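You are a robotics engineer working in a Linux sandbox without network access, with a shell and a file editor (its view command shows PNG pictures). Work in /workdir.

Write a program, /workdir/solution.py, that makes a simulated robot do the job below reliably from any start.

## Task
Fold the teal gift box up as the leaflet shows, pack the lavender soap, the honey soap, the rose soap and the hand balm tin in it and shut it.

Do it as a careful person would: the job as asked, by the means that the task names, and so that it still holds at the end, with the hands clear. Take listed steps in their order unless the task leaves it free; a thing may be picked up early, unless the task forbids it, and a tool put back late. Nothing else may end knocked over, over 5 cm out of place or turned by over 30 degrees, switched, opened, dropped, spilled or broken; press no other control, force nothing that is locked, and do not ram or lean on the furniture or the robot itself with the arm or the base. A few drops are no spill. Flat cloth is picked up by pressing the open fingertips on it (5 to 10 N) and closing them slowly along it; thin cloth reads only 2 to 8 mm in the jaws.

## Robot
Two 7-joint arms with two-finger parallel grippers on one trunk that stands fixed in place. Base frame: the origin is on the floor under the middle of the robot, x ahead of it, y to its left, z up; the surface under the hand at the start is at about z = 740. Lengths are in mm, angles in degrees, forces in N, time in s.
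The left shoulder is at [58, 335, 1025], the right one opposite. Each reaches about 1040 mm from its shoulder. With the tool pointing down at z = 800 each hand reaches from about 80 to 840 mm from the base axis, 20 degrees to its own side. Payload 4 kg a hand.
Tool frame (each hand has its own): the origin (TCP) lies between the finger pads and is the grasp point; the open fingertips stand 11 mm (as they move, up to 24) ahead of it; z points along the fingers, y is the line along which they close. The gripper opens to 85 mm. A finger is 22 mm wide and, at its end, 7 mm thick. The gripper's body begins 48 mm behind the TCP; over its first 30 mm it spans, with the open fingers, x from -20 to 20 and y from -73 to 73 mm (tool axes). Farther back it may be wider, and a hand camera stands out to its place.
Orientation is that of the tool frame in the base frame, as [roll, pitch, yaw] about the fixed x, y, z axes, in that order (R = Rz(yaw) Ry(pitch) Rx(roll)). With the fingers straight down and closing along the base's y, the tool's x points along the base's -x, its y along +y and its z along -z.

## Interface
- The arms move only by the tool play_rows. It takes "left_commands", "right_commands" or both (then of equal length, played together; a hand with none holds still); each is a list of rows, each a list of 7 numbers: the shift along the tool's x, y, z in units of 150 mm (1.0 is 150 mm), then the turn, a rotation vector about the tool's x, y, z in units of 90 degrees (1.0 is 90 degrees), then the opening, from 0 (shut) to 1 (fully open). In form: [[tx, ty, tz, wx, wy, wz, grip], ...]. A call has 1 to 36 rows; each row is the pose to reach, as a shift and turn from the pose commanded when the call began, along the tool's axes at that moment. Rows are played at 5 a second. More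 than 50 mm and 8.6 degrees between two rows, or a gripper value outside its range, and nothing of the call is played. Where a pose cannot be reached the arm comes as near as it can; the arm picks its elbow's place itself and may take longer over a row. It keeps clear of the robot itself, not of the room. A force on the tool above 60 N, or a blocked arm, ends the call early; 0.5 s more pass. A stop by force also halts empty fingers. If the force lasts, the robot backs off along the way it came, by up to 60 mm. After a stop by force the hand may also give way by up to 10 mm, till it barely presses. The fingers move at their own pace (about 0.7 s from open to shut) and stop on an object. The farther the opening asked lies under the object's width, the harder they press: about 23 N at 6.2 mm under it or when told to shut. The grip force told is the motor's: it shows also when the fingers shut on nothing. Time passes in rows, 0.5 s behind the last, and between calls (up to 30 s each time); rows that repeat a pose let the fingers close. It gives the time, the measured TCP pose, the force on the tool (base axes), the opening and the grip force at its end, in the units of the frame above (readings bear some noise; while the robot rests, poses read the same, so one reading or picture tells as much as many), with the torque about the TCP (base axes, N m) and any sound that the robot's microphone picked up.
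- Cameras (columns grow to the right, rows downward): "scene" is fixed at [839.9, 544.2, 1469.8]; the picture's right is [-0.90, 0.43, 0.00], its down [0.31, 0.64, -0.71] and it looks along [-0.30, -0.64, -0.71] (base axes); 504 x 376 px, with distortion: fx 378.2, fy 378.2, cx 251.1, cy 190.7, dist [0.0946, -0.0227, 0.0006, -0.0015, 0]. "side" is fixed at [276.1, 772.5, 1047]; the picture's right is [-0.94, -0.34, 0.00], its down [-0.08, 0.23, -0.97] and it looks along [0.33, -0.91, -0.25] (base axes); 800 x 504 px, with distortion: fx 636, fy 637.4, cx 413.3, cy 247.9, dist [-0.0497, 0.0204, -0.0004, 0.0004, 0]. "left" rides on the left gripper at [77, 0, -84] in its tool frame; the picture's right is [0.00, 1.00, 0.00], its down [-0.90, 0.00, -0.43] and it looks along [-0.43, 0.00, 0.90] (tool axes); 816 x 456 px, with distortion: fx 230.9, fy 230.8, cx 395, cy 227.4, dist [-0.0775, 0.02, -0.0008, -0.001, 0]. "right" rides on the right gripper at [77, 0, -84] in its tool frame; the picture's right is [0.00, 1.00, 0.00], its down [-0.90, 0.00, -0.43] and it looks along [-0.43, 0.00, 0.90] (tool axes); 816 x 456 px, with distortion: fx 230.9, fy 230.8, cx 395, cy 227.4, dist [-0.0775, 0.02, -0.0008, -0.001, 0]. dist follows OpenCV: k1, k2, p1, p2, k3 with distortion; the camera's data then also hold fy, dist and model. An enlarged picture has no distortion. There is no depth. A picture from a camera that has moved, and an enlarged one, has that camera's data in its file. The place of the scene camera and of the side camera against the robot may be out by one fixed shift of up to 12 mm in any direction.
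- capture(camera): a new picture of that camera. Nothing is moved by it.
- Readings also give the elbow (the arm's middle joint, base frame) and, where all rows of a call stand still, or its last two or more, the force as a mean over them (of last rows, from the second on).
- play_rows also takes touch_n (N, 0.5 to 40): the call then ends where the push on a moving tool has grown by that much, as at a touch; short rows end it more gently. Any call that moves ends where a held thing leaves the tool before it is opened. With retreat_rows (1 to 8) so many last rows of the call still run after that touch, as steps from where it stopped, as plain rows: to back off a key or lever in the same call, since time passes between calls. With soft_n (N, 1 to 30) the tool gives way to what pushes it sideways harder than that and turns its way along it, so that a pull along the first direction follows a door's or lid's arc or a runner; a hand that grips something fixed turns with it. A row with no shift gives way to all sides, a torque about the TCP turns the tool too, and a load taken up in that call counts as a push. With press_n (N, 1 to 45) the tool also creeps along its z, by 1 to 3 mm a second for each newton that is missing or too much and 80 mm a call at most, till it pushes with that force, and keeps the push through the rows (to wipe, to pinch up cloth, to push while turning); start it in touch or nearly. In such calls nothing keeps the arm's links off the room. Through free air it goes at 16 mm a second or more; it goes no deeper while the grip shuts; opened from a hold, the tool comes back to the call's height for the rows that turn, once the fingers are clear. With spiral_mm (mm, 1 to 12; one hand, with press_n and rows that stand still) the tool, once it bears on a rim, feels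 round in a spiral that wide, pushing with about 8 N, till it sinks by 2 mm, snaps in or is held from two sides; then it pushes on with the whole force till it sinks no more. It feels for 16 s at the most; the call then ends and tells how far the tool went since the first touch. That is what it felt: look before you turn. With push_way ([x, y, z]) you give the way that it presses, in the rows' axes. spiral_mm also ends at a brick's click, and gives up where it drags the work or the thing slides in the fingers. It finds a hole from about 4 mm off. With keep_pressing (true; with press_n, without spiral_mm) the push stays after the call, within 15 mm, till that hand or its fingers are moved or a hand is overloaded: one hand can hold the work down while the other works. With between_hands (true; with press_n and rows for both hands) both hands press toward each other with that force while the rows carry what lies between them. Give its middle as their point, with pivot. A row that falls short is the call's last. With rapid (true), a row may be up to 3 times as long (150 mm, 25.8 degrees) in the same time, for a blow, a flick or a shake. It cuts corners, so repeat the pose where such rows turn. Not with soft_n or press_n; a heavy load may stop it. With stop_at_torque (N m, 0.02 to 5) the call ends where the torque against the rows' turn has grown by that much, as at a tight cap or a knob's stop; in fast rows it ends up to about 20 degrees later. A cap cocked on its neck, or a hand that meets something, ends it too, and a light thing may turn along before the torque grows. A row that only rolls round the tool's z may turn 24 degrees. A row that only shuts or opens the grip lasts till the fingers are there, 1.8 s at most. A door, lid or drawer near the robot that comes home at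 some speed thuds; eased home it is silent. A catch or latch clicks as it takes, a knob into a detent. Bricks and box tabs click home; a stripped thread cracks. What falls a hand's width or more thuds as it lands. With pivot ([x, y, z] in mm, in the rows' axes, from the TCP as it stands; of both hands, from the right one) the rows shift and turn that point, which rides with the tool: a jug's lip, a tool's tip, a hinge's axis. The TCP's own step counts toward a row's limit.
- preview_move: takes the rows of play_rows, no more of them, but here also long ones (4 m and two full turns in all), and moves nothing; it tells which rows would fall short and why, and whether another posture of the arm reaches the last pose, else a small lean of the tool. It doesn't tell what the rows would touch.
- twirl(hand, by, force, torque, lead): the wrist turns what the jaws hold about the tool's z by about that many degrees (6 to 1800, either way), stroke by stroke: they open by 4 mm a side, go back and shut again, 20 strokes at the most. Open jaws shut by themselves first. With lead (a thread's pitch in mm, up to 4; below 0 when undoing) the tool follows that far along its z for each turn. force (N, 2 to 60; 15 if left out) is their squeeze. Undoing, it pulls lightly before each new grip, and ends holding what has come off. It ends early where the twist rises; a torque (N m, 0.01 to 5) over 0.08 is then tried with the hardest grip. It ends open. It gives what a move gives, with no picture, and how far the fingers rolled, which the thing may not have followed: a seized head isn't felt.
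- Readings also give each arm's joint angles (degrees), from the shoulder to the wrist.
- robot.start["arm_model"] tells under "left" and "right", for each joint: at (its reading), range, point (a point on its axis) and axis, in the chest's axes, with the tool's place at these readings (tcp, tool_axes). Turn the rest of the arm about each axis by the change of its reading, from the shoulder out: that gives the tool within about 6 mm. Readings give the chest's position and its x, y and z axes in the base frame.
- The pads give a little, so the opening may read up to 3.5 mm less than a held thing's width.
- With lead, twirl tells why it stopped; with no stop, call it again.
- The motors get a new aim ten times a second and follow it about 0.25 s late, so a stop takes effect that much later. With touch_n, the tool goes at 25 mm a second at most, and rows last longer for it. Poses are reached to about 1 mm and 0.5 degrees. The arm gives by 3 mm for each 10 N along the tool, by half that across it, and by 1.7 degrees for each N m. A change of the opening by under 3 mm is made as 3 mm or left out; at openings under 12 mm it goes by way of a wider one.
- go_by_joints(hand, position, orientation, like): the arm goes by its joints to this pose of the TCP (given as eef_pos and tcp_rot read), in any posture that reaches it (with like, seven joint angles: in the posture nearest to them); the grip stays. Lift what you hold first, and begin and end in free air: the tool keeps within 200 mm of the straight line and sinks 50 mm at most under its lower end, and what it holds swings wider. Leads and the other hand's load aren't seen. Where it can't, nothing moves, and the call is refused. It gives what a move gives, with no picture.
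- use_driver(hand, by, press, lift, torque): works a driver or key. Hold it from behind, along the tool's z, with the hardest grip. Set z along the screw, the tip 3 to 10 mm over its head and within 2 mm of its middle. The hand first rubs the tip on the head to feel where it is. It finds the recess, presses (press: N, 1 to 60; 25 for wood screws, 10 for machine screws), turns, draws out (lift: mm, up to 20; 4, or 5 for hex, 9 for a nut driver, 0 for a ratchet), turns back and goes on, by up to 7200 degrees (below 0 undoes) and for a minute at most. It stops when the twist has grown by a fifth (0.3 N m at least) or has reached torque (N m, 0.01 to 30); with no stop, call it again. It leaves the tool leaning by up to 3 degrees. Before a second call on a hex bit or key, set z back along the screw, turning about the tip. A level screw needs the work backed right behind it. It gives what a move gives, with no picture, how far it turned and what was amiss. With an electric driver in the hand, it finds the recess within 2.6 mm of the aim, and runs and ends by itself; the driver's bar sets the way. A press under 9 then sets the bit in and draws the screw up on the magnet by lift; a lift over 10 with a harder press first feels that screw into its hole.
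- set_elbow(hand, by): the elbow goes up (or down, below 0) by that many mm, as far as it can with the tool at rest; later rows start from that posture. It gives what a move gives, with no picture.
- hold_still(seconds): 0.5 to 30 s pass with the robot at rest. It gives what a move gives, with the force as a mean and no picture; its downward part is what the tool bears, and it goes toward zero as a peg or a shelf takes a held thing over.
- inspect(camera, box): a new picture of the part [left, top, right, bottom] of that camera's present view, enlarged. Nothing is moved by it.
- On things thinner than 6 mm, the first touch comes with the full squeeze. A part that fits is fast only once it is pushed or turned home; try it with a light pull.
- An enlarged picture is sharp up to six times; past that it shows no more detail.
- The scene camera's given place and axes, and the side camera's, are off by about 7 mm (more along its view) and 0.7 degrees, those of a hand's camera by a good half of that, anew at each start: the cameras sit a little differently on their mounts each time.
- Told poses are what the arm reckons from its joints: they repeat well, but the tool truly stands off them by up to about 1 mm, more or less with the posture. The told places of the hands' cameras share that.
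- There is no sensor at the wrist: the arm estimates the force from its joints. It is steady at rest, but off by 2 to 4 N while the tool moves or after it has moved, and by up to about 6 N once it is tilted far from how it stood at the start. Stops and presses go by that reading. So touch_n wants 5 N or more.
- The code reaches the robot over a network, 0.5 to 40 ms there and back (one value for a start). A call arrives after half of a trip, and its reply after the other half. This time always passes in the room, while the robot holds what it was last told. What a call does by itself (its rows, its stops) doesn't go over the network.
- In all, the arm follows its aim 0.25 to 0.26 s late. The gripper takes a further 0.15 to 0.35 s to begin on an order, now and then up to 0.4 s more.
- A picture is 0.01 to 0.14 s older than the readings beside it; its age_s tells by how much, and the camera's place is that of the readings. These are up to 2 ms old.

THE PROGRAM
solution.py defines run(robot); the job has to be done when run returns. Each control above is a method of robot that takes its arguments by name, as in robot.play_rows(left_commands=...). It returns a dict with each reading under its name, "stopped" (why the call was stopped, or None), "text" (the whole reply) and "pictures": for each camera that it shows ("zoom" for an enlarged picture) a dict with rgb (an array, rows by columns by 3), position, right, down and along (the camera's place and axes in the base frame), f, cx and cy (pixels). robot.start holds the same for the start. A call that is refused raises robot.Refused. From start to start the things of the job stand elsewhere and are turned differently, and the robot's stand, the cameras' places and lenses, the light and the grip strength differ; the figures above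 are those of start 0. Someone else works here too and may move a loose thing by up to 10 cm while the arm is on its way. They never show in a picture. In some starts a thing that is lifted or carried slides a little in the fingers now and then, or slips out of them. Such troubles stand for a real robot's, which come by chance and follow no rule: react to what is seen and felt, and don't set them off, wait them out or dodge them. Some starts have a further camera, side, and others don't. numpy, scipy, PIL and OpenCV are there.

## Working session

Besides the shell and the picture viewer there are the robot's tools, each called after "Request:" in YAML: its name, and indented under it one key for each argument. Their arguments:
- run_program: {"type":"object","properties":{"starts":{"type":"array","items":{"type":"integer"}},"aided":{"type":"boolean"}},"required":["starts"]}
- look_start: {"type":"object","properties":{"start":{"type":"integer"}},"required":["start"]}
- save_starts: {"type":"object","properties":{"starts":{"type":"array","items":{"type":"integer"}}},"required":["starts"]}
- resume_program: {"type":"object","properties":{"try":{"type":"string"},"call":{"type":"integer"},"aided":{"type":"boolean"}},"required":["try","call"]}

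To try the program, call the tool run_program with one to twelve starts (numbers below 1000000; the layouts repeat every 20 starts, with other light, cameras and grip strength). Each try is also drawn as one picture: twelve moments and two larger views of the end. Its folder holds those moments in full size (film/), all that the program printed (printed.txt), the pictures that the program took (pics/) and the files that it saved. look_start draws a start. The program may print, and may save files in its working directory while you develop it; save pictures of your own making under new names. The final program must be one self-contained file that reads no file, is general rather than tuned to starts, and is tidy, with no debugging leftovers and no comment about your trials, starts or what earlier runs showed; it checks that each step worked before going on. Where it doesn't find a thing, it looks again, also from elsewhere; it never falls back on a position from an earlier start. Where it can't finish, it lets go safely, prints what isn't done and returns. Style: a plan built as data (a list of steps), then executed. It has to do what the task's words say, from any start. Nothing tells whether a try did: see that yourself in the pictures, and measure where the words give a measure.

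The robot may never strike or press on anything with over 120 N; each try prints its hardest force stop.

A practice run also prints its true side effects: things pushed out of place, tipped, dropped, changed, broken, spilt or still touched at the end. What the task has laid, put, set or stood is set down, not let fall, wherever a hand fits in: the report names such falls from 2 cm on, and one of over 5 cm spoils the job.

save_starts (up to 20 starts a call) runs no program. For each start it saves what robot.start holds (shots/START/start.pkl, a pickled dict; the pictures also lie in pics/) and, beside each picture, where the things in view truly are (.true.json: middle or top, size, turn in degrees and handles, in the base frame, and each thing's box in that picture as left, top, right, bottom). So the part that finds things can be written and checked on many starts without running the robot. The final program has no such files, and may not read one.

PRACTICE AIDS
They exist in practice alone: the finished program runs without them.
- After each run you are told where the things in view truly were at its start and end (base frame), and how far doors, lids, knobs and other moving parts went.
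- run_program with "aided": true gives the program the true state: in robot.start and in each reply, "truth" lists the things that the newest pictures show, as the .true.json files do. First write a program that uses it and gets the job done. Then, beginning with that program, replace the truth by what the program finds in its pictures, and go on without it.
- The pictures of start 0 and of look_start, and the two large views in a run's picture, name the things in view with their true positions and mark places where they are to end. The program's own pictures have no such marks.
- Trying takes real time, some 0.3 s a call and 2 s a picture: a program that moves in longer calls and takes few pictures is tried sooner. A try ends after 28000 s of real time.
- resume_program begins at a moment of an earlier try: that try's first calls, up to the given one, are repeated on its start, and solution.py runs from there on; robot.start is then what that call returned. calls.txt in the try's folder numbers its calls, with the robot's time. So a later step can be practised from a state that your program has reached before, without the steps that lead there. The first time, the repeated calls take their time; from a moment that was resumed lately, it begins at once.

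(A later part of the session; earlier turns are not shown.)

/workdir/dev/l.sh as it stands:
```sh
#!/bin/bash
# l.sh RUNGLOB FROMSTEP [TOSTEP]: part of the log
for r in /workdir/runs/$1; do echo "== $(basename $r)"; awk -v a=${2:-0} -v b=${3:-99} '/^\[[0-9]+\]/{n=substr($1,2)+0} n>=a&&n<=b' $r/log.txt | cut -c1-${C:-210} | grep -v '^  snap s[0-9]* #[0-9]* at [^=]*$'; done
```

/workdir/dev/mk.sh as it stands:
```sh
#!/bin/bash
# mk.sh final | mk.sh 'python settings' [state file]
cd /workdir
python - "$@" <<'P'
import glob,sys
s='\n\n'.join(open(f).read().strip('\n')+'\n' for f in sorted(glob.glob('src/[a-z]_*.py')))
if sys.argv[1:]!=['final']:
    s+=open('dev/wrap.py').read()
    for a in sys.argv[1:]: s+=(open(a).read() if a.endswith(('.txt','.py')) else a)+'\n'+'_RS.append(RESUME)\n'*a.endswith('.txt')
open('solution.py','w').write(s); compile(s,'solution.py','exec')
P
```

```bash
cd /workdir && C=220 dev/l.sh '060_*' 22 28 | grep -v 'spot'
```

```text
== 060_start10
[22] fold the back wall up #251 t=489 wall=720
  look(399/401) #257 at [518.0 -33.0] 2.9 err [-0.4 -1.1] -0.1 nfe=82/90 nbe=76/83
  look(345/351) #262 at [517.0 -33.0] 2.8 err [-0.8 -0.8] -0.2
  look(232/244) #279 at [519.0 -32.0] 3.3 err [-0.1 -1.4] 0.3 fw=97/89 bw=43/43 fla=47/50
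[23] pack the lavender soap #279 t=548 wall=808
  look(154/161) #294 at [518.0 -31.0] 3.2 err [-0.4 -0.0] 0.2 fw=88/89 bw=44/43
[24] pack the honey soap #301 t=587 wall=853
  look(159/161) #316 at [517.0 -31.0] 3.2 err [-0.6 0.4] 0.2 fbe=83/86
[25] pack the rose soap #324 t=623 wall=893
  look(112/117) #337 at [517.0 -29.0] 3.1 err [-0.6 1.7] 0.1 bw=43/43 lid=2/1 fs=88/89 nfe=84/90 fwg=88/90
[26] pack the hand balm tin #345 t=651 wall=925
  look(233/235) #356 at [517.0 -32.0] 3.2 err [-0.6 -0.7] 0.2 fw=90/89 wt=91/90 fwg=85/90
[27] shut the lid #365 t=676 wall=954
  look(255/257) #369 at [518.0 -31.0] 3.3 err [-0.1 -0.2] 0.3 fw=88/89 fs=89/89 fwg=86/90
  look(225/234) #374 at [518.0 -31.0] 3.1 err [0.0 -0.4] 0.1 wt=92/90 fwg=83/90
  look(406/412) #391 at [518.0 -35.0] 3.2 err [-0.2 0.0] 0.2 fw=89/89 iw=92/90 bw=88/87 lid=91/93 fla=87/87 nbe=90/89 fbe=90/89
[28] take the hands away #391 t=737 wall=1051
Done: the box is folded, packed and shut.
== 060_start6
[22] fold the back wall up #267 t=506 wall=753
  look(394/445) #274 at [446.0 -30.0] 358.5 err [-0.6 -0.5] 0.5 wt=92/90 fla=51/51 ns=93/92 fs=92/92
  look(294/321) #279 at [445.0 -29.0] 358.3 err [-1.5 -0.1] 0.3 fs=91/92 nbe=76/85 nwg=94/90 fwg=88/90
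  look(168/184) #294 at [448.0 -30.0] 358.9 err [0.6 -3.0] -0.1 bw=43/43 fla=47/51 ns=91/90 nbe=76/87
[23] pack the lavender soap #294 t=564 wall=841
  look(155/160) #312 at [446.0 -28.0] 358.7 err [-0.6 0.3] -0.3 fw=87/89 bw=44/43 nfe=84/90 fbe=80/86 fwg=89/90
[24] pack the honey soap #320 t=604 wall=890
  look(158/162) #332 at [446.0 -27.0] 358.7 err [-0.5 0.6] -0.3 fs=88/90
[25] pack the rose soap #339 t=636 wall=931
  look(166/189) #351 at [445.0 -21.0] 358.4 err [-1.6 6.5] -0.6 fw=80/89 bw=38/43 lid=10/1 fla=42/51 ns=93/90 fwg=88/90
[26] pack the hand balm tin #359 t=665 wall=965
  look(192/199) #369 at [445.0 -25.0] 358.4 err [-2.1 3.3] -0.6 fw=85/89 fla=44/51 nfe=79/90
[27] shut the lid #377 t=689 wall=994
  look(249/271) #381 at [447.0 -28.0] 358.9 err [0.1 0.1] -0.1 fw=89/89 wt=96/90 iw=92/89 lid=7/1 ns=91/90 fs=89/90 nfe=83/90 nwg=90/90
  look(228/238) #386 at [448.0 -28.0] 359.0 err [0.6 0.1] 0.0 nfe=82/90 fwg=84/90
   #387 t=707 L[-0.3 281.3 35.0] F[0 1 2] w85 stops so far: 1, the hardest at 60 N|stopped in row 14 (left hand): the force on the tool passed its limit at 60 N (the readings are from after the stop); the commanded pose 
Could not shut the lid: a move was cut short: stopped in row 14 (left hand): the force on the tool passed its limit at 60 N (the readings are from after the stop); the commanded pose is now the measured one.
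   ^ step 27 call #387
  snap fail #388 at [448.0 -28.0] 359.0 err [0.6 0.1] 0.0
   #389 t=708 L[-0.2 281.3 35.0] F[0 0 2] w85 stops so far: 1, the hardest at 60 N
   #390 t=710 L[0.7 335.1 86.8] F[0 1 0] w85 stops so far: 1, the hardest at 60 N
   #391 t=711 R[0.3 -67.7 73.9] F[2 2 0] w0 stops so far: 1, the hardest at 60 N
   #392 t=712 R[-0.1 -67.4 100.4] F[1 2 0] w0 stops so far: 1, the hardest at 60 N
   #393 t=715 L[0.0 300.3 129.2] F[1 0 1] w0 stops so far: 1, the hardest at 60 N
   #394 t=717 R[-0.5 -67.3 100.5] F[2 1 2] w0 stops so far: 1, the hardest at 60 N
  look(257/273) #396 at [447.0 -28.0] 358.9 err [0.2 0.3] -0.1 fla=47/51 ns=92/90 nfe=84/90 nbe=77/87 fwg=86/90
   #397 t=718 R[-0.6 -67.1 66.6] F[1 3 2] w0 stops so far: 1, the hardest at 60 N
   #398 t=722 R[-0.7 -67.7 49.7] F[1 1 4] w0 stops so far: 1, the hardest at 60 N
   #399 t=724 R[-0.6 -67.3 49.4] F[-2 -1 21] w0 stops so far: 1, the hardest at 60 N
  look(228/242) #401 at [448.0 -28.0] 359.1 err [0.8 -0.5] 0.1 iw=91/89 ns=91/90 fwg=84/90
   #402 t=727 L[0.7 285.2 25.1] F[0 7 11] w85 stops so far: 1, the hardest at 60 N
   #403 t=728 L[0.9 283.0 23.9] F[0 9 12] w84 stops so far: 1, the hardest at 60 N
   #404 t=736 L[-0.8 48.2 72.8] F[0 4 0] w86 stops so far: 1, the hardest at 60 N
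   #405 t=737 L[-0.7 40.6 66.1] F[2 4 0] w86 stops so far: 1, the hardest at 60 N
   #406 t=739 R[-1.1 -116.2 62.5] F[2 3 0] w0 stops so far: 1, the hardest at 60 N
   #407 t=740 L[-0.5 32.3 60.1] F[0 2 1] w85 stops so far: 1, the hardest at 60 N
   #408 t=742 R[0.6 -83.4 108.2] F[1 0 2] w0 stops so far: 1, the hardest at 60 N
   #409 t=745 R[0.7 -56.4 73.7] F[2 -3 4] w0 stops so far: 1, the hardest at 60 N
   #410 t=749 L[-0.4 26.1 51.6] F[1 3 4] w86 R[-0.2 -65.9 54.6] F[1 -2 2] w0 stops so far: 1, the hardest at 60 N
   #411 t=753 R[-0.3 -164.2 86.5] F[1 2 1] w0 stops so far: 1, the hardest at 60 N
   #412 t=756 L[-0.7 22.6 40.6] F[0 0 2] w85 stops so far: 1, the hardest at 60 N
   #413 t=763 stops so far: 1, the hardest at 60 N
   #414 t=764 L[-1.1 28.7 50.7] F[1 0 0] w85 stops so far: 1, the hardest at 60 N
   #415 t=767 L[-0.5 99.8 150.8] F[2 0 0] w85 stops so far: 1, the hardest at 60 N
   #416 t=772 stops so far: 1, the hardest at 60 N
  look(435/462) #418 at [448.0 -35.0] 358.7 err [0.9 -0.8] -0.3 bw=87/87 lid=94/94 fla=87/86 fs=92/90 nfe=80/90 nbe=90/89 fbe=90/89
[28] take the hands away #418 t=772 wall=1127
   #419 t=773 L[-1.7 106.5 218.9] F[0 0 1] w85 R[-0.7 -157.3 219.7] F[2 2 1] w0 stops so far: 1, the hardest at 60 N
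Done: the box is folded, packed and shut.
== 060_start8
[22] fold the back wall up #298 t=566 wall=841
  look(404/408) #305 at [525.0 -47.0] -0.1 err [0.2 -0.7] -0.1 fwg=88/89
  look(343/345) #310 at [525.0 -47.0] -0.1 err [-0.1 -0.8] -0.1 nbe=76/84
  look(193/213) #327 at [527.0 -47.0] 0.3 err [1.0 -2.5] 0.3 fw=94/89 bw=42/43 lid=2/1 fla=47/51 ns=88/89 nbe=76/86 nwg=88/90
[23] pack the lavender soap #327 t=623 wall=937
  look(181/198) #342 at [525.0 -45.0] 0.1 err [-0.6 0.0] 0.1 fw=89/89 iw=91/90 lid=1/1 ns=91/89 fs=88/89 fbe=80/85 fwg=89/89
[24] pack the honey soap #351 t=663 wall=984
  look(178/192) #364 at [525.0 -45.0] 0.0 err [-0.5 0.1] 0.0 bw=44/43
[25] pack the rose soap #371 t=696 wall=1024
  look(205/212) #385 at [525.0 -45.0] 0.2 err [-1.0 0.2] 0.2 iw=92/90 bw=41/43 lid=3/1 fs=89/89 nfe=86/90 nwg=90/90 fwg=88/89
[26] pack the hand balm tin #394 t=727 wall=1060
  look(323/325) #405 at [525.0 -45.0] 0.1 err [-1.4 0.4] 0.1 bw=35/43 lid=11/1 fla=44/51 ns=92/89 fs=88/89 fwg=89/89
[27] shut the lid #412 t=751 wall=1088
  look(338/357) #416 at [525.0 -45.0] -0.1 err [-1.3 0.1] -0.1 wt=99/89 ns=91/89 fwg=86/89
  look(293/314) #421 at [525.0 -45.0] -0.1 err [-1.4 0.2] -0.1 iw=90/90 fwg=84/89
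   #422 t=769 L[-0.8 283.1 33.8] F[1 -1 1] w85 stops so far: 1, the hardest at 60 N|stopped in row 14 (left hand): the force on the tool passed its limit at 60 N (the readings are from after the stop); the commanded pose
Could not shut the lid: a move was cut short: stopped in row 14 (left hand): the force on the tool passed its limit at 60 N (the readings are from after the stop); the commanded pose is now the measured one.
   ^ step 27 call #422
  snap fail #423 at [525.0 -45.0] -0.1 err [-1.4 0.2] -0.1
   #424 t=770 L[-0.9 283.1 33.9] F[1 -1 1] w85 stops so far: 1, the hardest at 60 N
   #425 t=772 L[-0.6 337.0 87.1] F[2 -3 1] w85 stops so far: 1, the hardest at 60 N
   #426 t=773 R[0.0 -67.4 73.9] F[0 2 -1] w0 stops so far: 1, the hardest at 60 N
   #427 t=774 R[0.2 -67.2 100.3] F[0 0 0] w0 stops so far: 1, the hardest at 60 N
   #428 t=777 L[-0.2 299.6 129.2] F[1 0 0] w0 stops so far: 1, the hardest at 60 N
   #429 t=778 R[0.4 -68.2 100.5] F[0 0 0] w0 stops so far: 1, the hardest at 60 N
  look(342/358) #431 at [525.0 -45.0] -0.0 err [-1.3 0.4] -0.0 nfe=84/90 nbe=77/86
   #432 t=780 R[-0.0 -67.2 66.4] F[-1 2 1] w0 stops so far: 1, the hardest at 60 N
   #433 t=783 R[0.1 -67.5 49.8] F[0 1 2] w0 stops so far: 1, the hardest at 60 N
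   #434 t=785 R[0.1 -67.1 49.3] F[-5 -1 20] w0 stops so far: 1, the hardest at 60 N
  look(299/317) #436 at [525.0 -45.0] 0.0 err [-1.0 -0.1] 0.0 bw=34/43
   #437 t=789 L[-1.3 282.2 34.1] F[2 -2 3] w85 stops so far: 2, the hardest at 89 N|stopped in row 14 (left hand): the force on the tool passed its limit at 89 N (the readings are from after the stop); the commanded pose
Could not shut the lid: a move was cut short: stopped in row 14 (left hand): the force on the tool passed its limit at 89 N (the readings are from after the stop); the commanded pose is now the measured one.
   ^ step 27 call #437
  snap fail #438 at [525.0 -45.0] 0.0 err [-1.0 -1.1] 0.0
   #439 t=790 L[-1.4 282.2 34.2] F[2 -3 3] w85 stops so far: 2, the hardest at 89 N
   #440 t=792 L[-0.6 336.2 86.8] F[0 0 -2] w85 stops so far: 2, the hardest at 89 N
   #441 t=793 R[-0.1 -66.9 74.3] F[-1 1 -2] w0 stops so far: 2, the hardest at 89 N
   #442 t=794 R[-0.4 -66.5 99.7] F[1 2 0] w0 stops so far: 2, the hardest at 89 N
   #443 t=797 L[0.2 299.7 129.4] F[-1 0 1] w0 stops so far: 2, the hardest at 89 N
   #444 t=798 R[0.8 -67.6 99.9] F[0 0 1] w0 stops so far: 2, the hardest at 89 N
  look(324/356) #446 at [525.0 -45.0] 0.0 err [-1.2 -0.8] 0.0 fwg=82/89
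   #447 t=800 R[0.5 -67.3 66.3] F[-1 1 2] w0 stops so far: 2, the hardest at 89 N
   #448 t=803 R[0.1 -67.2 49.6] F[-1 1 1] w0 stops so far: 2, the hardest at 89 N
   #449 t=805 R[0.2 -66.8 49.2] F[-6 -1 19] w0 stops so far: 2, the hardest at 89 N
  look(291/313) #451 at [525.0 -45.0] 0.0 err [-1.0 -0.8] 0.0 wt=101/89
   #452 t=808 L[1.2 285.8 25.8] F[0 4 10] w85 stops so far: 2, the hardest at 89 N
   #453 t=809 L[1.6 283.4 23.6] F[0 6 14] w84 stops so far: 2, the hardest at 89 N
   #454 t=817 L[-1.1 47.2 71.4] F[2 1 1] w86 stops so far: 2, the hardest at 89 N
   #455 t=818 L[-1.5 40.6 65.3] F[1 1 1] w86 stops so far: 2, the hardest at 89 N
   #456 t=820 R[0.3 -117.0 59.3] F[0 1 0] w0 stops so far: 2, the hardest at 89 N
   #457 t=821 L[-0.7 32.0 58.9] F[2 0 1] w85 stops so far: 2, the hardest at 89 N
   #458 t=823 R[-0.4 -83.1 108.4] F[0 1 0] w0 stops so far: 2, the hardest at 89 N
   #459 t=826 R[-0.4 -56.5 74.6] F[0 -3 2] w0 stops so far: 2, the hardest at 89 N
   #460 t=830 L[-0.5 26.0 51.8] F[0 2 5] w86 R[-0.9 -65.3 54.8] F[0 -1 1] w0 stops so far: 2, the hardest at 89 N
   #461 t=833 R[-0.1 -164.3 87.1] F[-1 4 0] w0 stops so far: 2, the hardest at 89 N
   #462 t=836 L[-1.1 21.9 40.5] F[-2 1 1] w85 stops so far: 2, the hardest at 89 N
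   #463 t=843 stops so far: 2, the hardest at 89 N
   #464 t=844 L[-1.5 28.9 49.6] F[0 -1 -2] w85 stops so far: 2, the hardest at 89 N
   #465 t=847 L[-0.7 99.7 149.2] F[3 0 0] w85 stops so far: 2, the hardest at 89 N
   #466 t=852 stops so far: 2, the hardest at 89 N
  look(424/450) #468 at [526.0 -51.0] -0.4 err [0.2 -0.1] -0.4 bw=90/87 lid=90/94 fla=87/86 fs=91/89 nbe=90/89 fbe=90/89 fwg=82/88
[28] take the hands away #468 t=852 wall=1247
   #469 t=853 L[-2.3 106.2 218.3] F[1 -1 -1] w85 R[-1.0 -157.3 219.9] F[0 1 0] w0 stops so far: 2, the hardest at 89 N
Done: the box is folded, packed and shut.
== 060_start9
[22] fold the back wall up #241 t=472 wall=689
  look(407/420) #248 at [519.0 -45.0] 359.6 err [-0.7 -1.2] -0.4 ns=90/89 fs=88/90
  look(324/329) #254 at [519.0 -45.0] 359.6 err [-0.6 -0.6] -0.4 nbe=75/82 fwg=88/90
  look(236/245) #270 at [520.0 -44.0] 360.0 err [-0.8 -1.8] 0.0 fw=92/89 bw=43/43 fla=48/51 fbe=82/85 nwg=92/90 fwg=89/90
[23] pack the lavender soap #270 t=531 wall=777
  look(167/167) #286 at [520.0 -43.0] 360.0 err [0.3 0.4] -0.0 fw=87/89 iw=91/90 fs=89/89 nbe=75/85 fbe=83/85
[24] pack the honey soap #295 t=571 wall=821
   #305 t=587 L[137.5 402.7 38.8] F[-2 1 1] w54 stopped in row 11 (left hand): the held thing left the tool; the commanded pose is now the measured one
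Could not pack the honey soap: a move was cut short: stopped in row 11 (left hand): the held thing left the tool; the commanded pose is now the measured one.
   ^ step 24 call #305
  snap fail #306 at [520.0 -43.0] 360.0 err [0.3 0.4] -0.0
  look(178/185) #323 at [520.0 -43.0] 359.9 err [0.2 0.5] -0.1 bw=44/43 nfe=82/90
[25] pack the rose soap #332 t=624 wall=881
  look(217/237) #346 at [520.0 -43.0] 360.0 err [0.2 0.0] -0.0 bw=41/43 lid=4/1 nfe=85/90 nwg=90/90 fwg=86/90
[26] pack the hand balm tin #353 t=655 wall=914
  look(262/279) #364 at [520.0 -43.0] 359.9 err [0.1 0.3] -0.1 wt=98/89 bw=40/43 lid=6/1 nfe=86/90 fwg=83/90
[27] shut the lid #373 t=682 wall=945
  look(268/279) #378 at [520.0 -43.0] 359.8 err [0.0 0.4] -0.2 iw=92/90
  look(230/246) #383 at [520.0 -43.0] 360.0 err [-0.7 0.4] -0.0 lid=8/1 fwg=80/90
  look(443/465) #400 at [522.0 -49.0] 359.6 err [0.8 0.4] -0.4 bw=90/88 lid=90/94 fla=87/86 fs=92/89 nfe=85/90 nbe=90/89 fbe=90/89
[28] take the hands away #400 t=745 wall=1043
Done: the box is folded, packed and shut.
```

```bash
cd /workdir && C=260 dev/l.sh '060_start8' 0 17 | grep -v 'spot'; cat dev/x3.py; cat dev/x2.py; ls runs/060_start8 | head -80 | tr '\n' ' '
```

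```text
== 060_start8
[0] find the things #0 t=0 wall=0
[1] make room for the box #10 t=12 wall=20
[2] lay the blank square #33 t=56 wall=57
  look(1911/1914,413/416) #36 at [567.0 -89.0] 3.6 err [-0.1 -1.0] -0.4
  look(429/432) #41 at [518.0 -38.0] 0.5 err [0.2 -0.3] 0.5
[3] keep the room free #41 t=68 wall=81
[4] lift the near side #45 t=72 wall=84
  look(392/393) #51 at [519.0 -38.0] 0.5 err [0.7 -0.4] 0.5
  look(313/318) #56 at [519.0 -39.0] 0.5 err [0.1 -0.9] 0.5
   #65 t=106 R[-115.2 -25.9 5.1] F[-3 0 0] w60 stopped in row 5 (right hand): the held thing left the tool; the commanded pose is now the measured one
  look(307/331) #70 at [525.0 -37.0] 1.7 err [0.0 -0.0] -0.3 ns=10/11
[5] lift the far side #70 t=112 wall=141
  look(304/307) #82 at [523.0 -38.0] 0.7 err [0.2 -0.5] -0.3 ns=11/11 fs=16/15
[6] fold the far side up #82 t=131 wall=170
  look(246/253) #89 at [524.0 -39.0] 0.8 err [1.0 -0.7] -0.2 fs=83/83 ffe=-9/-10 fbe=-9/-10
[7] fold the near side up #89 t=150 wall=202
  look(285/290) #97 at [529.0 -38.0] 1.8 err [0.5 -0.4] -0.2 ns=85/84 fs=82/83 nfe=-17/-16 nbe=-16/-16 fbe=-13/-10
[8] turn the near front ear in #97 t=172 wall=240
  look(284/301) #104 at [529.0 -39.0] 1.7 err [0.6 -0.9] -0.3 ns=83/82 nfe=78/78
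[9] turn the far front ear in #104 t=187 wall=266
  look(229/233) #111 at [529.0 -39.0] 1.8 err [0.8 -0.9] -0.2 ns=82/82 fs=79/79 ffe=78/78 nbe=-18/-16
[10] lift the inner wall #111 t=206 wall=295
  look(269/294) #122 at [528.0 -39.0] 1.8 err [0.4 -0.6] -0.2 fw=2/-0 wt=16/23 iw=7/0 ns=83/82 fbe=-10/-10
[11] fold the front wall up #122 t=224 wall=324
  look(121/126) #129 at [528.0 -39.0] 1.8 err [0.5 -1.1] -0.2 fw=51/50 wt=32/33 iw=3/2 fs=81/82 nfe=80/81 ffe=81/111 fbe=-12/-10
[12] fold the inner wall down #129 t=242 wall=356
  look(303/309) #142 at [527.0 -39.0] 1.3 err [-0.8 -0.1] 0.3 fw=89/90 wt=90/77 iw=90/102 ns=90/89 fs=87/89 nfe=85/90 ffe=90/90 nbe=-16/-16
[13] press its tabs home #142 t=275 wall=410
   #144 t=280 R[-0.0 -62.6 51.6] F[-1 0 1] w0 heard: click, click
[14] turn the far back ear in #146 t=284 wall=423
  look(423/424) #152 at [527.0 -39.0] 1.2 err [-0.7 -0.3] 0.2 fw=88/89 wt=90/89 iw=90/90 fs=89/89 fbe=-9/-9
  look(354/357) #157 at [528.0 -39.0] 1.3 err [-0.3 -1.2] 0.3 fw=89/90 nfe=82/90 nbe=-17/-16
  look(296/314) #163 at [527.0 -40.0] 1.3 err [-0.7 -1.6] 0.3 wt=95/89 iw=92/90 nfe=83/90 nbe=-16/-16 fbe=81/82
[15] turn the near back ear in #163 t=318 wall=477
  look(339/345) #170 at [528.0 -39.0] 1.5 err [-0.1 -1.2] 0.5 nbe=80/84
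[16] lift the near wing #170 t=335 wall=510
  look(344/347) #177 at [528.0 -39.0] 1.3 err [-0.2 -1.2] 0.3 nbe=79/84
  look(287/290) #182 at [528.0 -39.0] 1.3 err [-0.4 -0.6] 0.3
   #190 t=372 L[-102.0 183.1 4.8] F[-1 0 -1] w59 stopped in row 5 (left hand): the held thing left the tool; the commanded pose is now the measured one
  look(328/342) #195 at [530.0 -39.0] 0.5 err [-0.3 -0.5] -0.5 fw=88/89 ns=93/90
Could not lift the near wing: the near wing slipped off the finger.
   ^ step 16 call #195
  snap fail #196 at [530.0 -39.0] 0.5 err [-0.3 -0.5] -0.5
  look(337/340) #205 at [526.0 -42.0] 0.4 err [-0.8 -0.5] 0.4 fw=90/89 ns=90/90
  look(286/290) #211 at [526.0 -42.0] 0.3 err [-0.6 -0.3] 0.3
  look(309/317) #224 at [527.0 -42.0] 0.4 err [-0.4 -0.1] 0.4
Could not lift the near wing: the near wing slipped off the finger.
   ^ step 16 call #224
  snap fail #225 at [527.0 -42.0] 0.4 err [-0.4 -0.1] 0.4
  look(342/345) #234 at [524.0 -46.0] 0.1 err [-0.9 -0.9] 0.1 fbe=81/82
  look(285/289) #239 at [524.0 -46.0] 0.1 err [-0.7 -0.7] 0.1
  look(318/325) #251 at [526.0 -46.0] -0.3 err [-0.4 -0.8] -0.3 ns=95/90 nwg=11/12
[17] lift the far wing #251 t=469 wall=691
  look(266/277) #263 at [526.0 -45.0] 0.4 err [0.5 -0.2] 0.4 fwg=19/22
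def tr(tag):
    J=JOB[0]; J.robot.capture(camera='left'); J.robot.capture(camera='right'); J.robot.capture(camera='scene')
    print('      true',tag,{_short(n):TRUTH.get(_tname(n,J.box.mirror),{}).get('now') for n in ('front wall','wall top','inner wall','near side','far side','near front ear','far front ear')})
_move=Arms.move
SLOW=(10,11)
def _slow(A,hand,*poses,mm=45.0):
    if _STEP[0] in SLOW and len(poses)>8:
        for i in range(0,len(poses),3): _move(A,hand,*poses[i:i+3],mm=mm); tr('')
    else: _move(A,hand,*poses,mm=mm)
Arms.move=_slow
_move=Arms.move
def _slow(A,hand,*poses,mm=45.0):
    if _STEP[0] in FILM_STEPS and len(poses)>8:
        for i in range(0,len(poses),2): _move(A,hand,*poses[i:i+2],mm=mm)
    else: _move(A,hand,*poses,mm=mm)
Arms.move=_slow
calls.txt film film.png log.txt look036.pkl look041.pkl look051.pkl look056.pkl look070.pkl look082.pkl look089.pkl look097.pkl look104.pkl look111.pkl look122.pkl look129.pkl look142.pkl look152.pkl look157.pkl look163.pkl look170.pkl look177.pkl look182.pkl look195.pkl look205.pkl look211.pkl look224.pkl look234.pkl look239.pkl look251.pkl look263.pkl look271.pkl look278.pkl look290.pkl look298.pkl look305.pkl look310.pkl look327.pkl look342.pkl look364.pkl look385.pkl look405.pkl look416.pkl look421.pkl look431.pkl look436.pkl look446.pkl look451.pkl look468.pkl pics printed.txt solution.py state00_0.txt state01_10.txt state02_33.txt state03_41.txt state04_45.txt state05_70.txt state06_82.txt state07_89.txt state08_97.txt state09_104.txt state10_111.txt state11_122.txt state12_129.txt state13_142.txt state14_146.txt state15_163.txt state16_170.txt state17_251.txt state18_263.txt state19_271.txt state20_278.txt state21_290.txt state22_298.txt state23_327.txt state24_351.txt state25_371.txt state26_394.txt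 state27_412.txt 
```

```bash
cd /workdir && for r in runs/060_* runs/055_* runs/050_*; do echo "== $r"; awk '/^\[[0-9]+\]/{n=substr($1,2)+0} (n==4||n==5||n==10||n==16||n==17||n==20||(FILENAME!~/060/&&(n==3||n==14||n==15||n==18))) && (/left the tool/||/Could/||/^\[.*lift/||/look/)' $r/log.txt | awk '/^\[/{if(l)print l; l=$0; sub(/#.*/,"",l); next} /left the tool/{l=l" LEFT"$(NF-16)} /Could/{l=l" FAIL"} /look/{for(i=1;i<=NF;i++) if($i~/^(ns|fs|nwg|fwg|fla|wt|iw)=/) l=l" "$i} END{print l}' | cut -c1-150; done 2>&1 | head -90
```

```text
== runs/060_start10
[4] lift the near side  LEFT4 ns=15/13
[5] lift the far side  fs=16/15
[10] lift the inner wall  wt=16/21 iw=4/1 fs=80/80
[16] lift the near wing  ns=85/90 nwg=17/17
[17] lift the far wing  fwg=14/14
[20] lift the flap  fla=13/13
== runs/060_start6
[4] lift the near side  ns=13/13
[5] lift the far side  ns=15/13 fs=14/15
[10] lift the inner wall  wt=16/24 iw=10/3
[16] lift the near wing  ns=90/92 fs=93/92 LEFT4 ns=86/92 nwg=16/18
[17] lift the far wing  nwg=18/18 fwg=17/16
[20] lift the flap  wt=91/90 fla=20/20 ns=91/92
== runs/060_start8
[4] lift the near side  LEFT5 ns=10/11
[5] lift the far side  ns=11/11 fs=16/15
[10] lift the inner wall  wt=16/23 iw=7/0 ns=83/82
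[16] lift the near wing  LEFT5 ns=93/90 FAIL ns=90/90 FAIL ns=95/90 nwg=11/12
[17] lift the far wing  fwg=19/22
[20] lift the flap  fla=19/19
== runs/060_start9
[4] lift the near side  ns=12/12
[5] lift the far side  fs=15/15
[10] lift the inner wall  wt=16/21 iw=7/3
[16] lift the near wing  nwg=13/12
[17] lift the far wing  fwg=18/19
[20] lift the flap  fla=20/21
== runs/055_start4
[4] lift the near side  LEFT5 ns=11/10
[5] lift the far side  fs=12/12
[10] lift the inner wall  LEFT3 wt=17/5 iw=7/20
== runs/055_start5
[4] lift the near side  LEFT4 ns=10/9
[5] lift the far side  fs=15/13
[10] lift the inner wall  wt=7/18 iw=9/-1 fs=80/79 wt=88/89 fs=92/92
[15] lift the near wing  fs=91/92 LEFT4 nwg=18/18
[16] lift the far wing  fwg=22/22 fwg=89/89 ns=88/89 fs=90/92 nwg=90/90 fla=49/50
== runs/055_start6
[4] lift the near side  ns=9/9
[5] lift the far side  fs=12/12
[10] lift the inner wall  wt=11/19 iw=6/-0 ns=93/92 fs=90/92
[15] lift the near wing  ns=91/92 fs=92/92 LEFT4 ns=86/92 nwg=16/19
[16] lift the far wing  nwg=18/19 fwg=21/20 fwg=90/90 ns=91/92 fs=92/92 nwg=91/90 fla=51/52
== runs/055_start7
[4] lift the near side  ns=9/10
[5] lift the far side  fs=14/12
[10] lift the inner wall  wt=11/18 iw=7/-0 ns=83/83
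[15] lift the near wing  ns=90/90 LEFT4 ns=93/90 nwg=22/18
[16] lift the far wing  nwg=17/18 fwg=17/19 nwg=20/18 fwg=90/90 ns=89/90 nwg=89/90 fla=49/51
== runs/050_start0
[3] lift the near side  LEFT4 ns=11/11
[4] lift the far side  fs=12/12 fs=85/84 wt=34/36 iw=3/2 fs=83/82
[14] lift the near wing  nwg=2/0 FAIL fs=93/92 nwg=2/0 ns=88/90 FAIL ns=91/90 fs=91/92 fs=92/92 ns=86/90 nwg=2/0 FAIL ns=91/90 fs=91/92 fs=92/92 ns=87
== runs/050_start1
[3] lift the near side  ns=9/8
[4] lift the far side  fs=11/12 fs=83/83 wt=34/37 iw=2/2 ns=82/83
[14] lift the near wing  fs=89/89 ns=85/90 nwg=5/4 FAIL ns=90/90 fs=88/89 fs=89/89 ns=85/90 nwg=18/17
[15] lift the far wing  fwg=22/21 fwg=90/90 ns=89/90 nwg=91/90
[18] lift the flap  fla=19/19 fla=57/51 fs=88/89
== runs/050_start19
[3] lift the near side  LEFT4 ns=12/10
[4] lift the far side  fs=11/12 fs=83/83 wt=33/33 iw=2/2 fs=82/81
[14] lift the near wing  ns=84/89 FAIL ns=89/89 FAIL ns=85/89 nwg=2/2 FAIL ns=90/89 ns=84/89 FAIL
== runs/050_start2
[3] lift the near side  ns=5/5 FAIL ns=4/5 ns=5/5 ns=9/9
[4] lift the far side  fs=12/12 fs=82/82 wt=33/33 iw=1/2 ns=80/82
[14] lift the near wing  ns=85/90 FAIL ns=91/90 fs=89/89 fs=88/89 FAIL fs=89/89 fs=88/89 ns=85/90 FAIL ns=91/90 fs=89/89 fs=88/89 ns=85/90 FAIL
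```

```bash
cd /workdir && dev/mk.sh 'VERBOSE_STEPS=(16,);LAST_STEP=16;TRIES=1' runs/060_start8/state16_170.txt && echo ok
```

```text
ok
```

Request:
resume_program:
  try: "060_start8"
  call: 170
  aided: true

```text
start 8: the program ran to its end; ended at 380 s after 26 calls; force stops 0; side effects: gift box lid is still touched; picture: runs/061_start8/film.png
truly, at the start (base frame, mm): teal gift box middle [567.0, -88.0, 741.0], turned 4.0 degrees; lavender soap middle [494.0, 234.0, 750.0], turned 130.0 degrees; teal gift box inside top [567.0, -87.0, 743.0], turned 4.0 degrees; honey soap middle [584.0, 230.0, 750.0], turned -128.0 degrees; rose soap middle [629.0, -374.0, 750.0], turned -26.0 degrees; hand balm tin middle [519.0, -356.0, 749.0], turned -15.0 degrees; teal gift box lid flap middle [551.0, 169.0, 741.0], turned to -0.0 degrees (shut 90.0, open 0.0); teal gift box lid middle [556.0, 88.0, 741.0], turned to -0.0 degrees (shut 90.0, open 0.0); teal gift box left lid wing middle [441.0, 83.0, 741.0], turned to 0.0 degrees (shut 90.0, open 0.0); teal gift box right lid wing middle [670.0, 98.0, 741.0], turned to 0.0 degrees (shut 90.0, open 0.0); teal gift box back wall middle [561.0, 2.0, 741.0], turned to -0.0 degrees (shut 90.0, open 0.0); teal gift box left front ear middle [448.0, -188.0, 741.0], turned to -0.0 degrees (shut 90.0, open 0.0); teal gift box left back ear middle [436.0, -6.0, 741.0], turned to 0.0 degrees (shut 90.0, open 0.0); teal gift box inner wall middle [576.0, -233.0, 741.0], turned to -0.0 degrees (shut 90.0, open 0.0); teal gift box wall top middle [574.0, -206.0, 741.0], turned to -0.0 degrees (shut 90.0, open 0.0); teal gift box front wall middle [573.0, -179.0, 741.0], turned to -0.0 degrees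 (shut 90.0, open 0.0)
truly, at the end (base frame, mm): teal gift box middle [530.0, -38.0, 742.0], turned 0.0 degrees; lavender soap middle [492.0, 410.0, 750.0], turned 90.0 degrees; teal gift box inside top [530.0, -37.0, 743.0], turned 0.0 degrees; honey soap middle [600.0, 410.0, 750.0], turned 90.0 degrees; rose soap middle [629.0, -374.0, 750.0], turned -26.0 degrees; hand balm tin middle [519.0, -356.0, 749.0], turned -15.0 degrees; teal gift box back wall middle [529.0, 52.0, 741.0], turned to -0.1 degrees (shut 90.0, open 0.0); teal gift box lid middle [529.0, 138.0, 741.0], turned to 0.1 degrees (shut 90.0, open 0.0); teal gift box left back ear middle [455.0, 27.0, 766.0], turned to 83.8 degrees (shut 90.0, open 0.0); teal gift box right back ear middle [604.0, 29.0, 765.0], turned to 82.5 degrees (shut 90.0, open 0.0); teal gift box left lid wing middle [415.0, 140.0, 747.0], turned to 17.9 degrees (shut 90.0, open 0.0); teal gift box right lid wing middle [644.0, 142.0, 742.0], turned to 0.1 degrees (shut 90.0, open 0.0); teal gift box lid flap middle [528.0, 219.0, 742.0], turned to 0.0 degrees (shut 90.0, open 0.0); teal gift box left side middle [429.0, -39.0, 766.0], turned to 89.9 degrees (shut 90.0, open 0.0); teal gift box right side middle [631.0, -38.0, 766.0], turned to 91.5 degrees (shut 90.0, open 0.0); teal gift box inner wall middle [530.0, -98.0, 766.0], turned to 90.4 degrees (shut 90.0, open 0.0)
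truly, parts that move: teal gift box lid flap turns from 90 (shut) to 0 (open) degrees: -0 at the start, -0 to -0 on the way, 0 at the end; teal gift box lid turns from 90 (shut) to 0 (open) degrees: -0 at the start, -0.5 to 0.1 on the way, 0.1 at the end; teal gift box left lid wing turns from 90 (shut) to 0 (open) degrees: 0 at the start, 0 to 41.5 on the way, 17.9 at the end; teal gift box right lid wing turns from 90 (shut) to 0 (open) degrees: 0 at the start, 0 to 0.1 on the way, 0.1 at the end; teal gift box back wall turns from 90 (shut) to 0 (open) degrees: -0 at the start, -0.1 to 0.5 on the way, -0.1 at the end; teal gift box left front ear turns from 90 (shut) to 0 (open) degrees: -0 at the start, -35.6 to 137.6 on the way, 89.6 at the end; teal gift box left back ear turns from 90 (shut) to 0 (open) degrees: 0 at the start, -35.6 to 147.6 on the way, 83.8 at the end; teal gift box inner wall turns from 90 (shut) to 0 (open) degrees: -0 at the start, -0 to 109.3 on the way, 90.4 at the end
Done: the box is folded, packed and shut.
```

```bash
cd /workdir && C=200 dev/l.sh '061_start8' 16 16; for s in 19 2 1; do C=200 dev/l.sh "050_start$s" 14 14 | head -5; done
```

```text
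== 061_start8
[16] lift the near wing #170 t=335 wall=438
   #171 t=336 R[0.0 -67.2 63.2] F[0 0 1] w0 
   #172 t=337 R[0.0 -68.8 100.1] F[0 1 -1] w0 
   #173 t=340 L[-0.9 299.4 129.9] F[2 0 2] w0 
   #174 t=340 L[0.1 300.1 130.2] F[1 -1 0] w0 
   #175 t=346 R[-0.3 134.7 100.8] F[-1 2 1] w50 
  look(341/345) #177 at [528.0 -39.0] 1.3 err [-0.3 -1.0] 0.3 fw=89/89 wt=95/89 iw=92/90 ns=90/90 fs=91/92 nfe=83/90 ffe=90/90 nbe=80/84 fbe=81/82
   #178 t=349 R[-0.0 135.1 20.5] F[0 0 0] w50 
   #179 t=349 R[-0.0 134.7 18.3] F[0 2 1] w50 
   #180 t=352 R[0.2 134.9 8.1] F[0 1 2] w50 
   #181 t=354 R[1.1 135.0 7.3] F[-8 -9 36] w52 
  look(287/290) #183 at [528.0 -39.0] 1.3 err [-0.1 -0.7] 0.3 nbe=79/84
   #184 t=355 R[-1.8 134.9 7.4] F[0 1 34] w52 
   #185 t=363 L[-109.7 181.4 70.4] F[1 0 1] w60 
   #186 t=364 L[-109.5 181.5 9.8] F[-2 0 1] w60 
   #187 t=365 L[-109.9 181.5 9.7] F[-1 0 0] w60 
   #188 t=367 L[-110.2 181.6 2.0] F[2 -2 1] w60 
   #189 t=369 L[-103.1 181.6 1.7] F[-10 0 8] w62 
   #190 t=371 L[-103.0 181.6 1.4] F[-16 -1 10] w62 
   #191 t=373 L[-102.9 182.7 3.1] F[-2 0 -1] w59 stopped in row 5 (left hand): the held thing left the tool; the commanded pose is now the measured one
   #192 t=376 L[-89.9 182.9 29.2] F[-8 2 1] w60 
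   #193 t=377 
   #194 t=380 L[-107.2 182.1 100.2] F[1 -2 -1] w59 
  look(329/336) #196 at [530.0 -39.0] 0.4 err [-0.1 -0.9] 0.4 fw=88/89 ns=96/90 nwg=18/18
Done: the box is folded, packed and shut.
== 050_start19
[14] lift the near wing #174 t=345 wall=404
  look #182 at [519.0 30.0] 182.2 err [0.3 0.8] 0.2 fw=88/89 nbe=79/82
  look #188 at [519.0 30.0] 182.2 err [0.3 0.6] 0.2 fw=89/89
  look #198 at [521.0 28.0] 182.8 err [-0.1 -0.3] -0.2 ns=84/89
== 050_start2
[14] lift the near wing #213 t=408 wall=498
  look #221 at [518.0 -30.0] 359.2 err [-1.9 -0.6] 0.2 nbe=79/83
  look #226 at [518.0 -30.0] 359.1 err [-2.0 -0.5] 0.1
  look #236 at [521.0 -28.0] 358.8 err [-0.7 -0.7] -0.2 ns=85/90
== 050_start1
[14] lift the near wing #158 t=321 wall=380
  look #166 at [523.0 -32.0] 0.7 err [-0.4 -1.2] -0.3 nbe=79/84
  look #172 at [523.0 -32.0] 0.7 err [-0.3 -0.8] -0.3 fs=89/89
  look #182 at [525.0 -30.0] 0.4 err [0.1 -0.1] 0.4 ns=85/90 nwg=5/4
```

```bash
cd /workdir && sed -n 183,192p runs/060_start8/calls.txt | cut -c1-250; grep -h -E '^   #[0-9]+ t=[0-9]+ [LR]\[-?[0-9.]+ -?[0-9.]+ [0-3]\.[0-9]\] F\[-?[0-3] -?[0-3] -?[0-4]\] w60' runs/0[3-6]*/log.txt | cut -c1-70 | head -60
```

```text
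183 353.9 s play_rows
184 361.7 s play_rows
185 362.6 s play_rows
186 364.1 s play_rows
187 366.6 s play_rows
188 368.5 s play_rows
189 370.1 s play_rows
190 371.9 s play_rows
191 374.8 s play_rows
192 376.3 s hold_still
   #68 t=127 L[-126.4 -25.0 2.8] F[0 0 1] w60 
   #134 t=236 L[0.7 -142.7 3.5] F[2 1 0] w60 
   #72 t=120 R[-115.5 -26.5 2.5] F[-1 -1 1] w60 stopped in row 4 (righ
   #76 t=125 L[-115.9 -26.3 2.8] F[-2 1 -1] w60 stopped in row 4 (left
   #205 t=381 L[-113.0 195.0 0.1] F[1 0 0] w60 
   #204 t=377 R[-112.4 195.0 2.2] F[2 2 0] w60 
   #195 t=383 R[-101.9 182.2 2.5] F[-2 2 -2] w60 stopped in row 4 (rig
   #204 t=399 R[113.4 182.5 0.4] F[1 2 2] w60 
   #229 t=462 R[55.9 253.8 1.0] F[3 2 2] w60 
   #191 t=380 L[-112.4 181.9 0.6] F[1 2 2] w60 
   #220 t=426 L[-111.7 182.1 0.3] F[-1 1 0] w60 
   #231 t=444 L[112.8 181.6 1.8] F[0 0 0] w60 
   #256 t=508 L[54.6 253.0 2.5] F[0 0 0] w60 
   #74 t=116 R[-114.8 -26.1 3.8] F[-3 1 1] w60 stopped in row 4 (right
   #205 t=383 L[-103.5 183.7 3.0] F[-2 0 -1] w60 stopped in row 4 (lef
   #160 t=276 R[-0.0 -139.8 2.5] F[-1 0 0] w60 
   #160 t=276 R[-0.2 -139.7 2.4] F[-1 0 0] w60 
   #188 t=367 L[-110.2 181.6 2.0] F[2 -2 1] w60 
```

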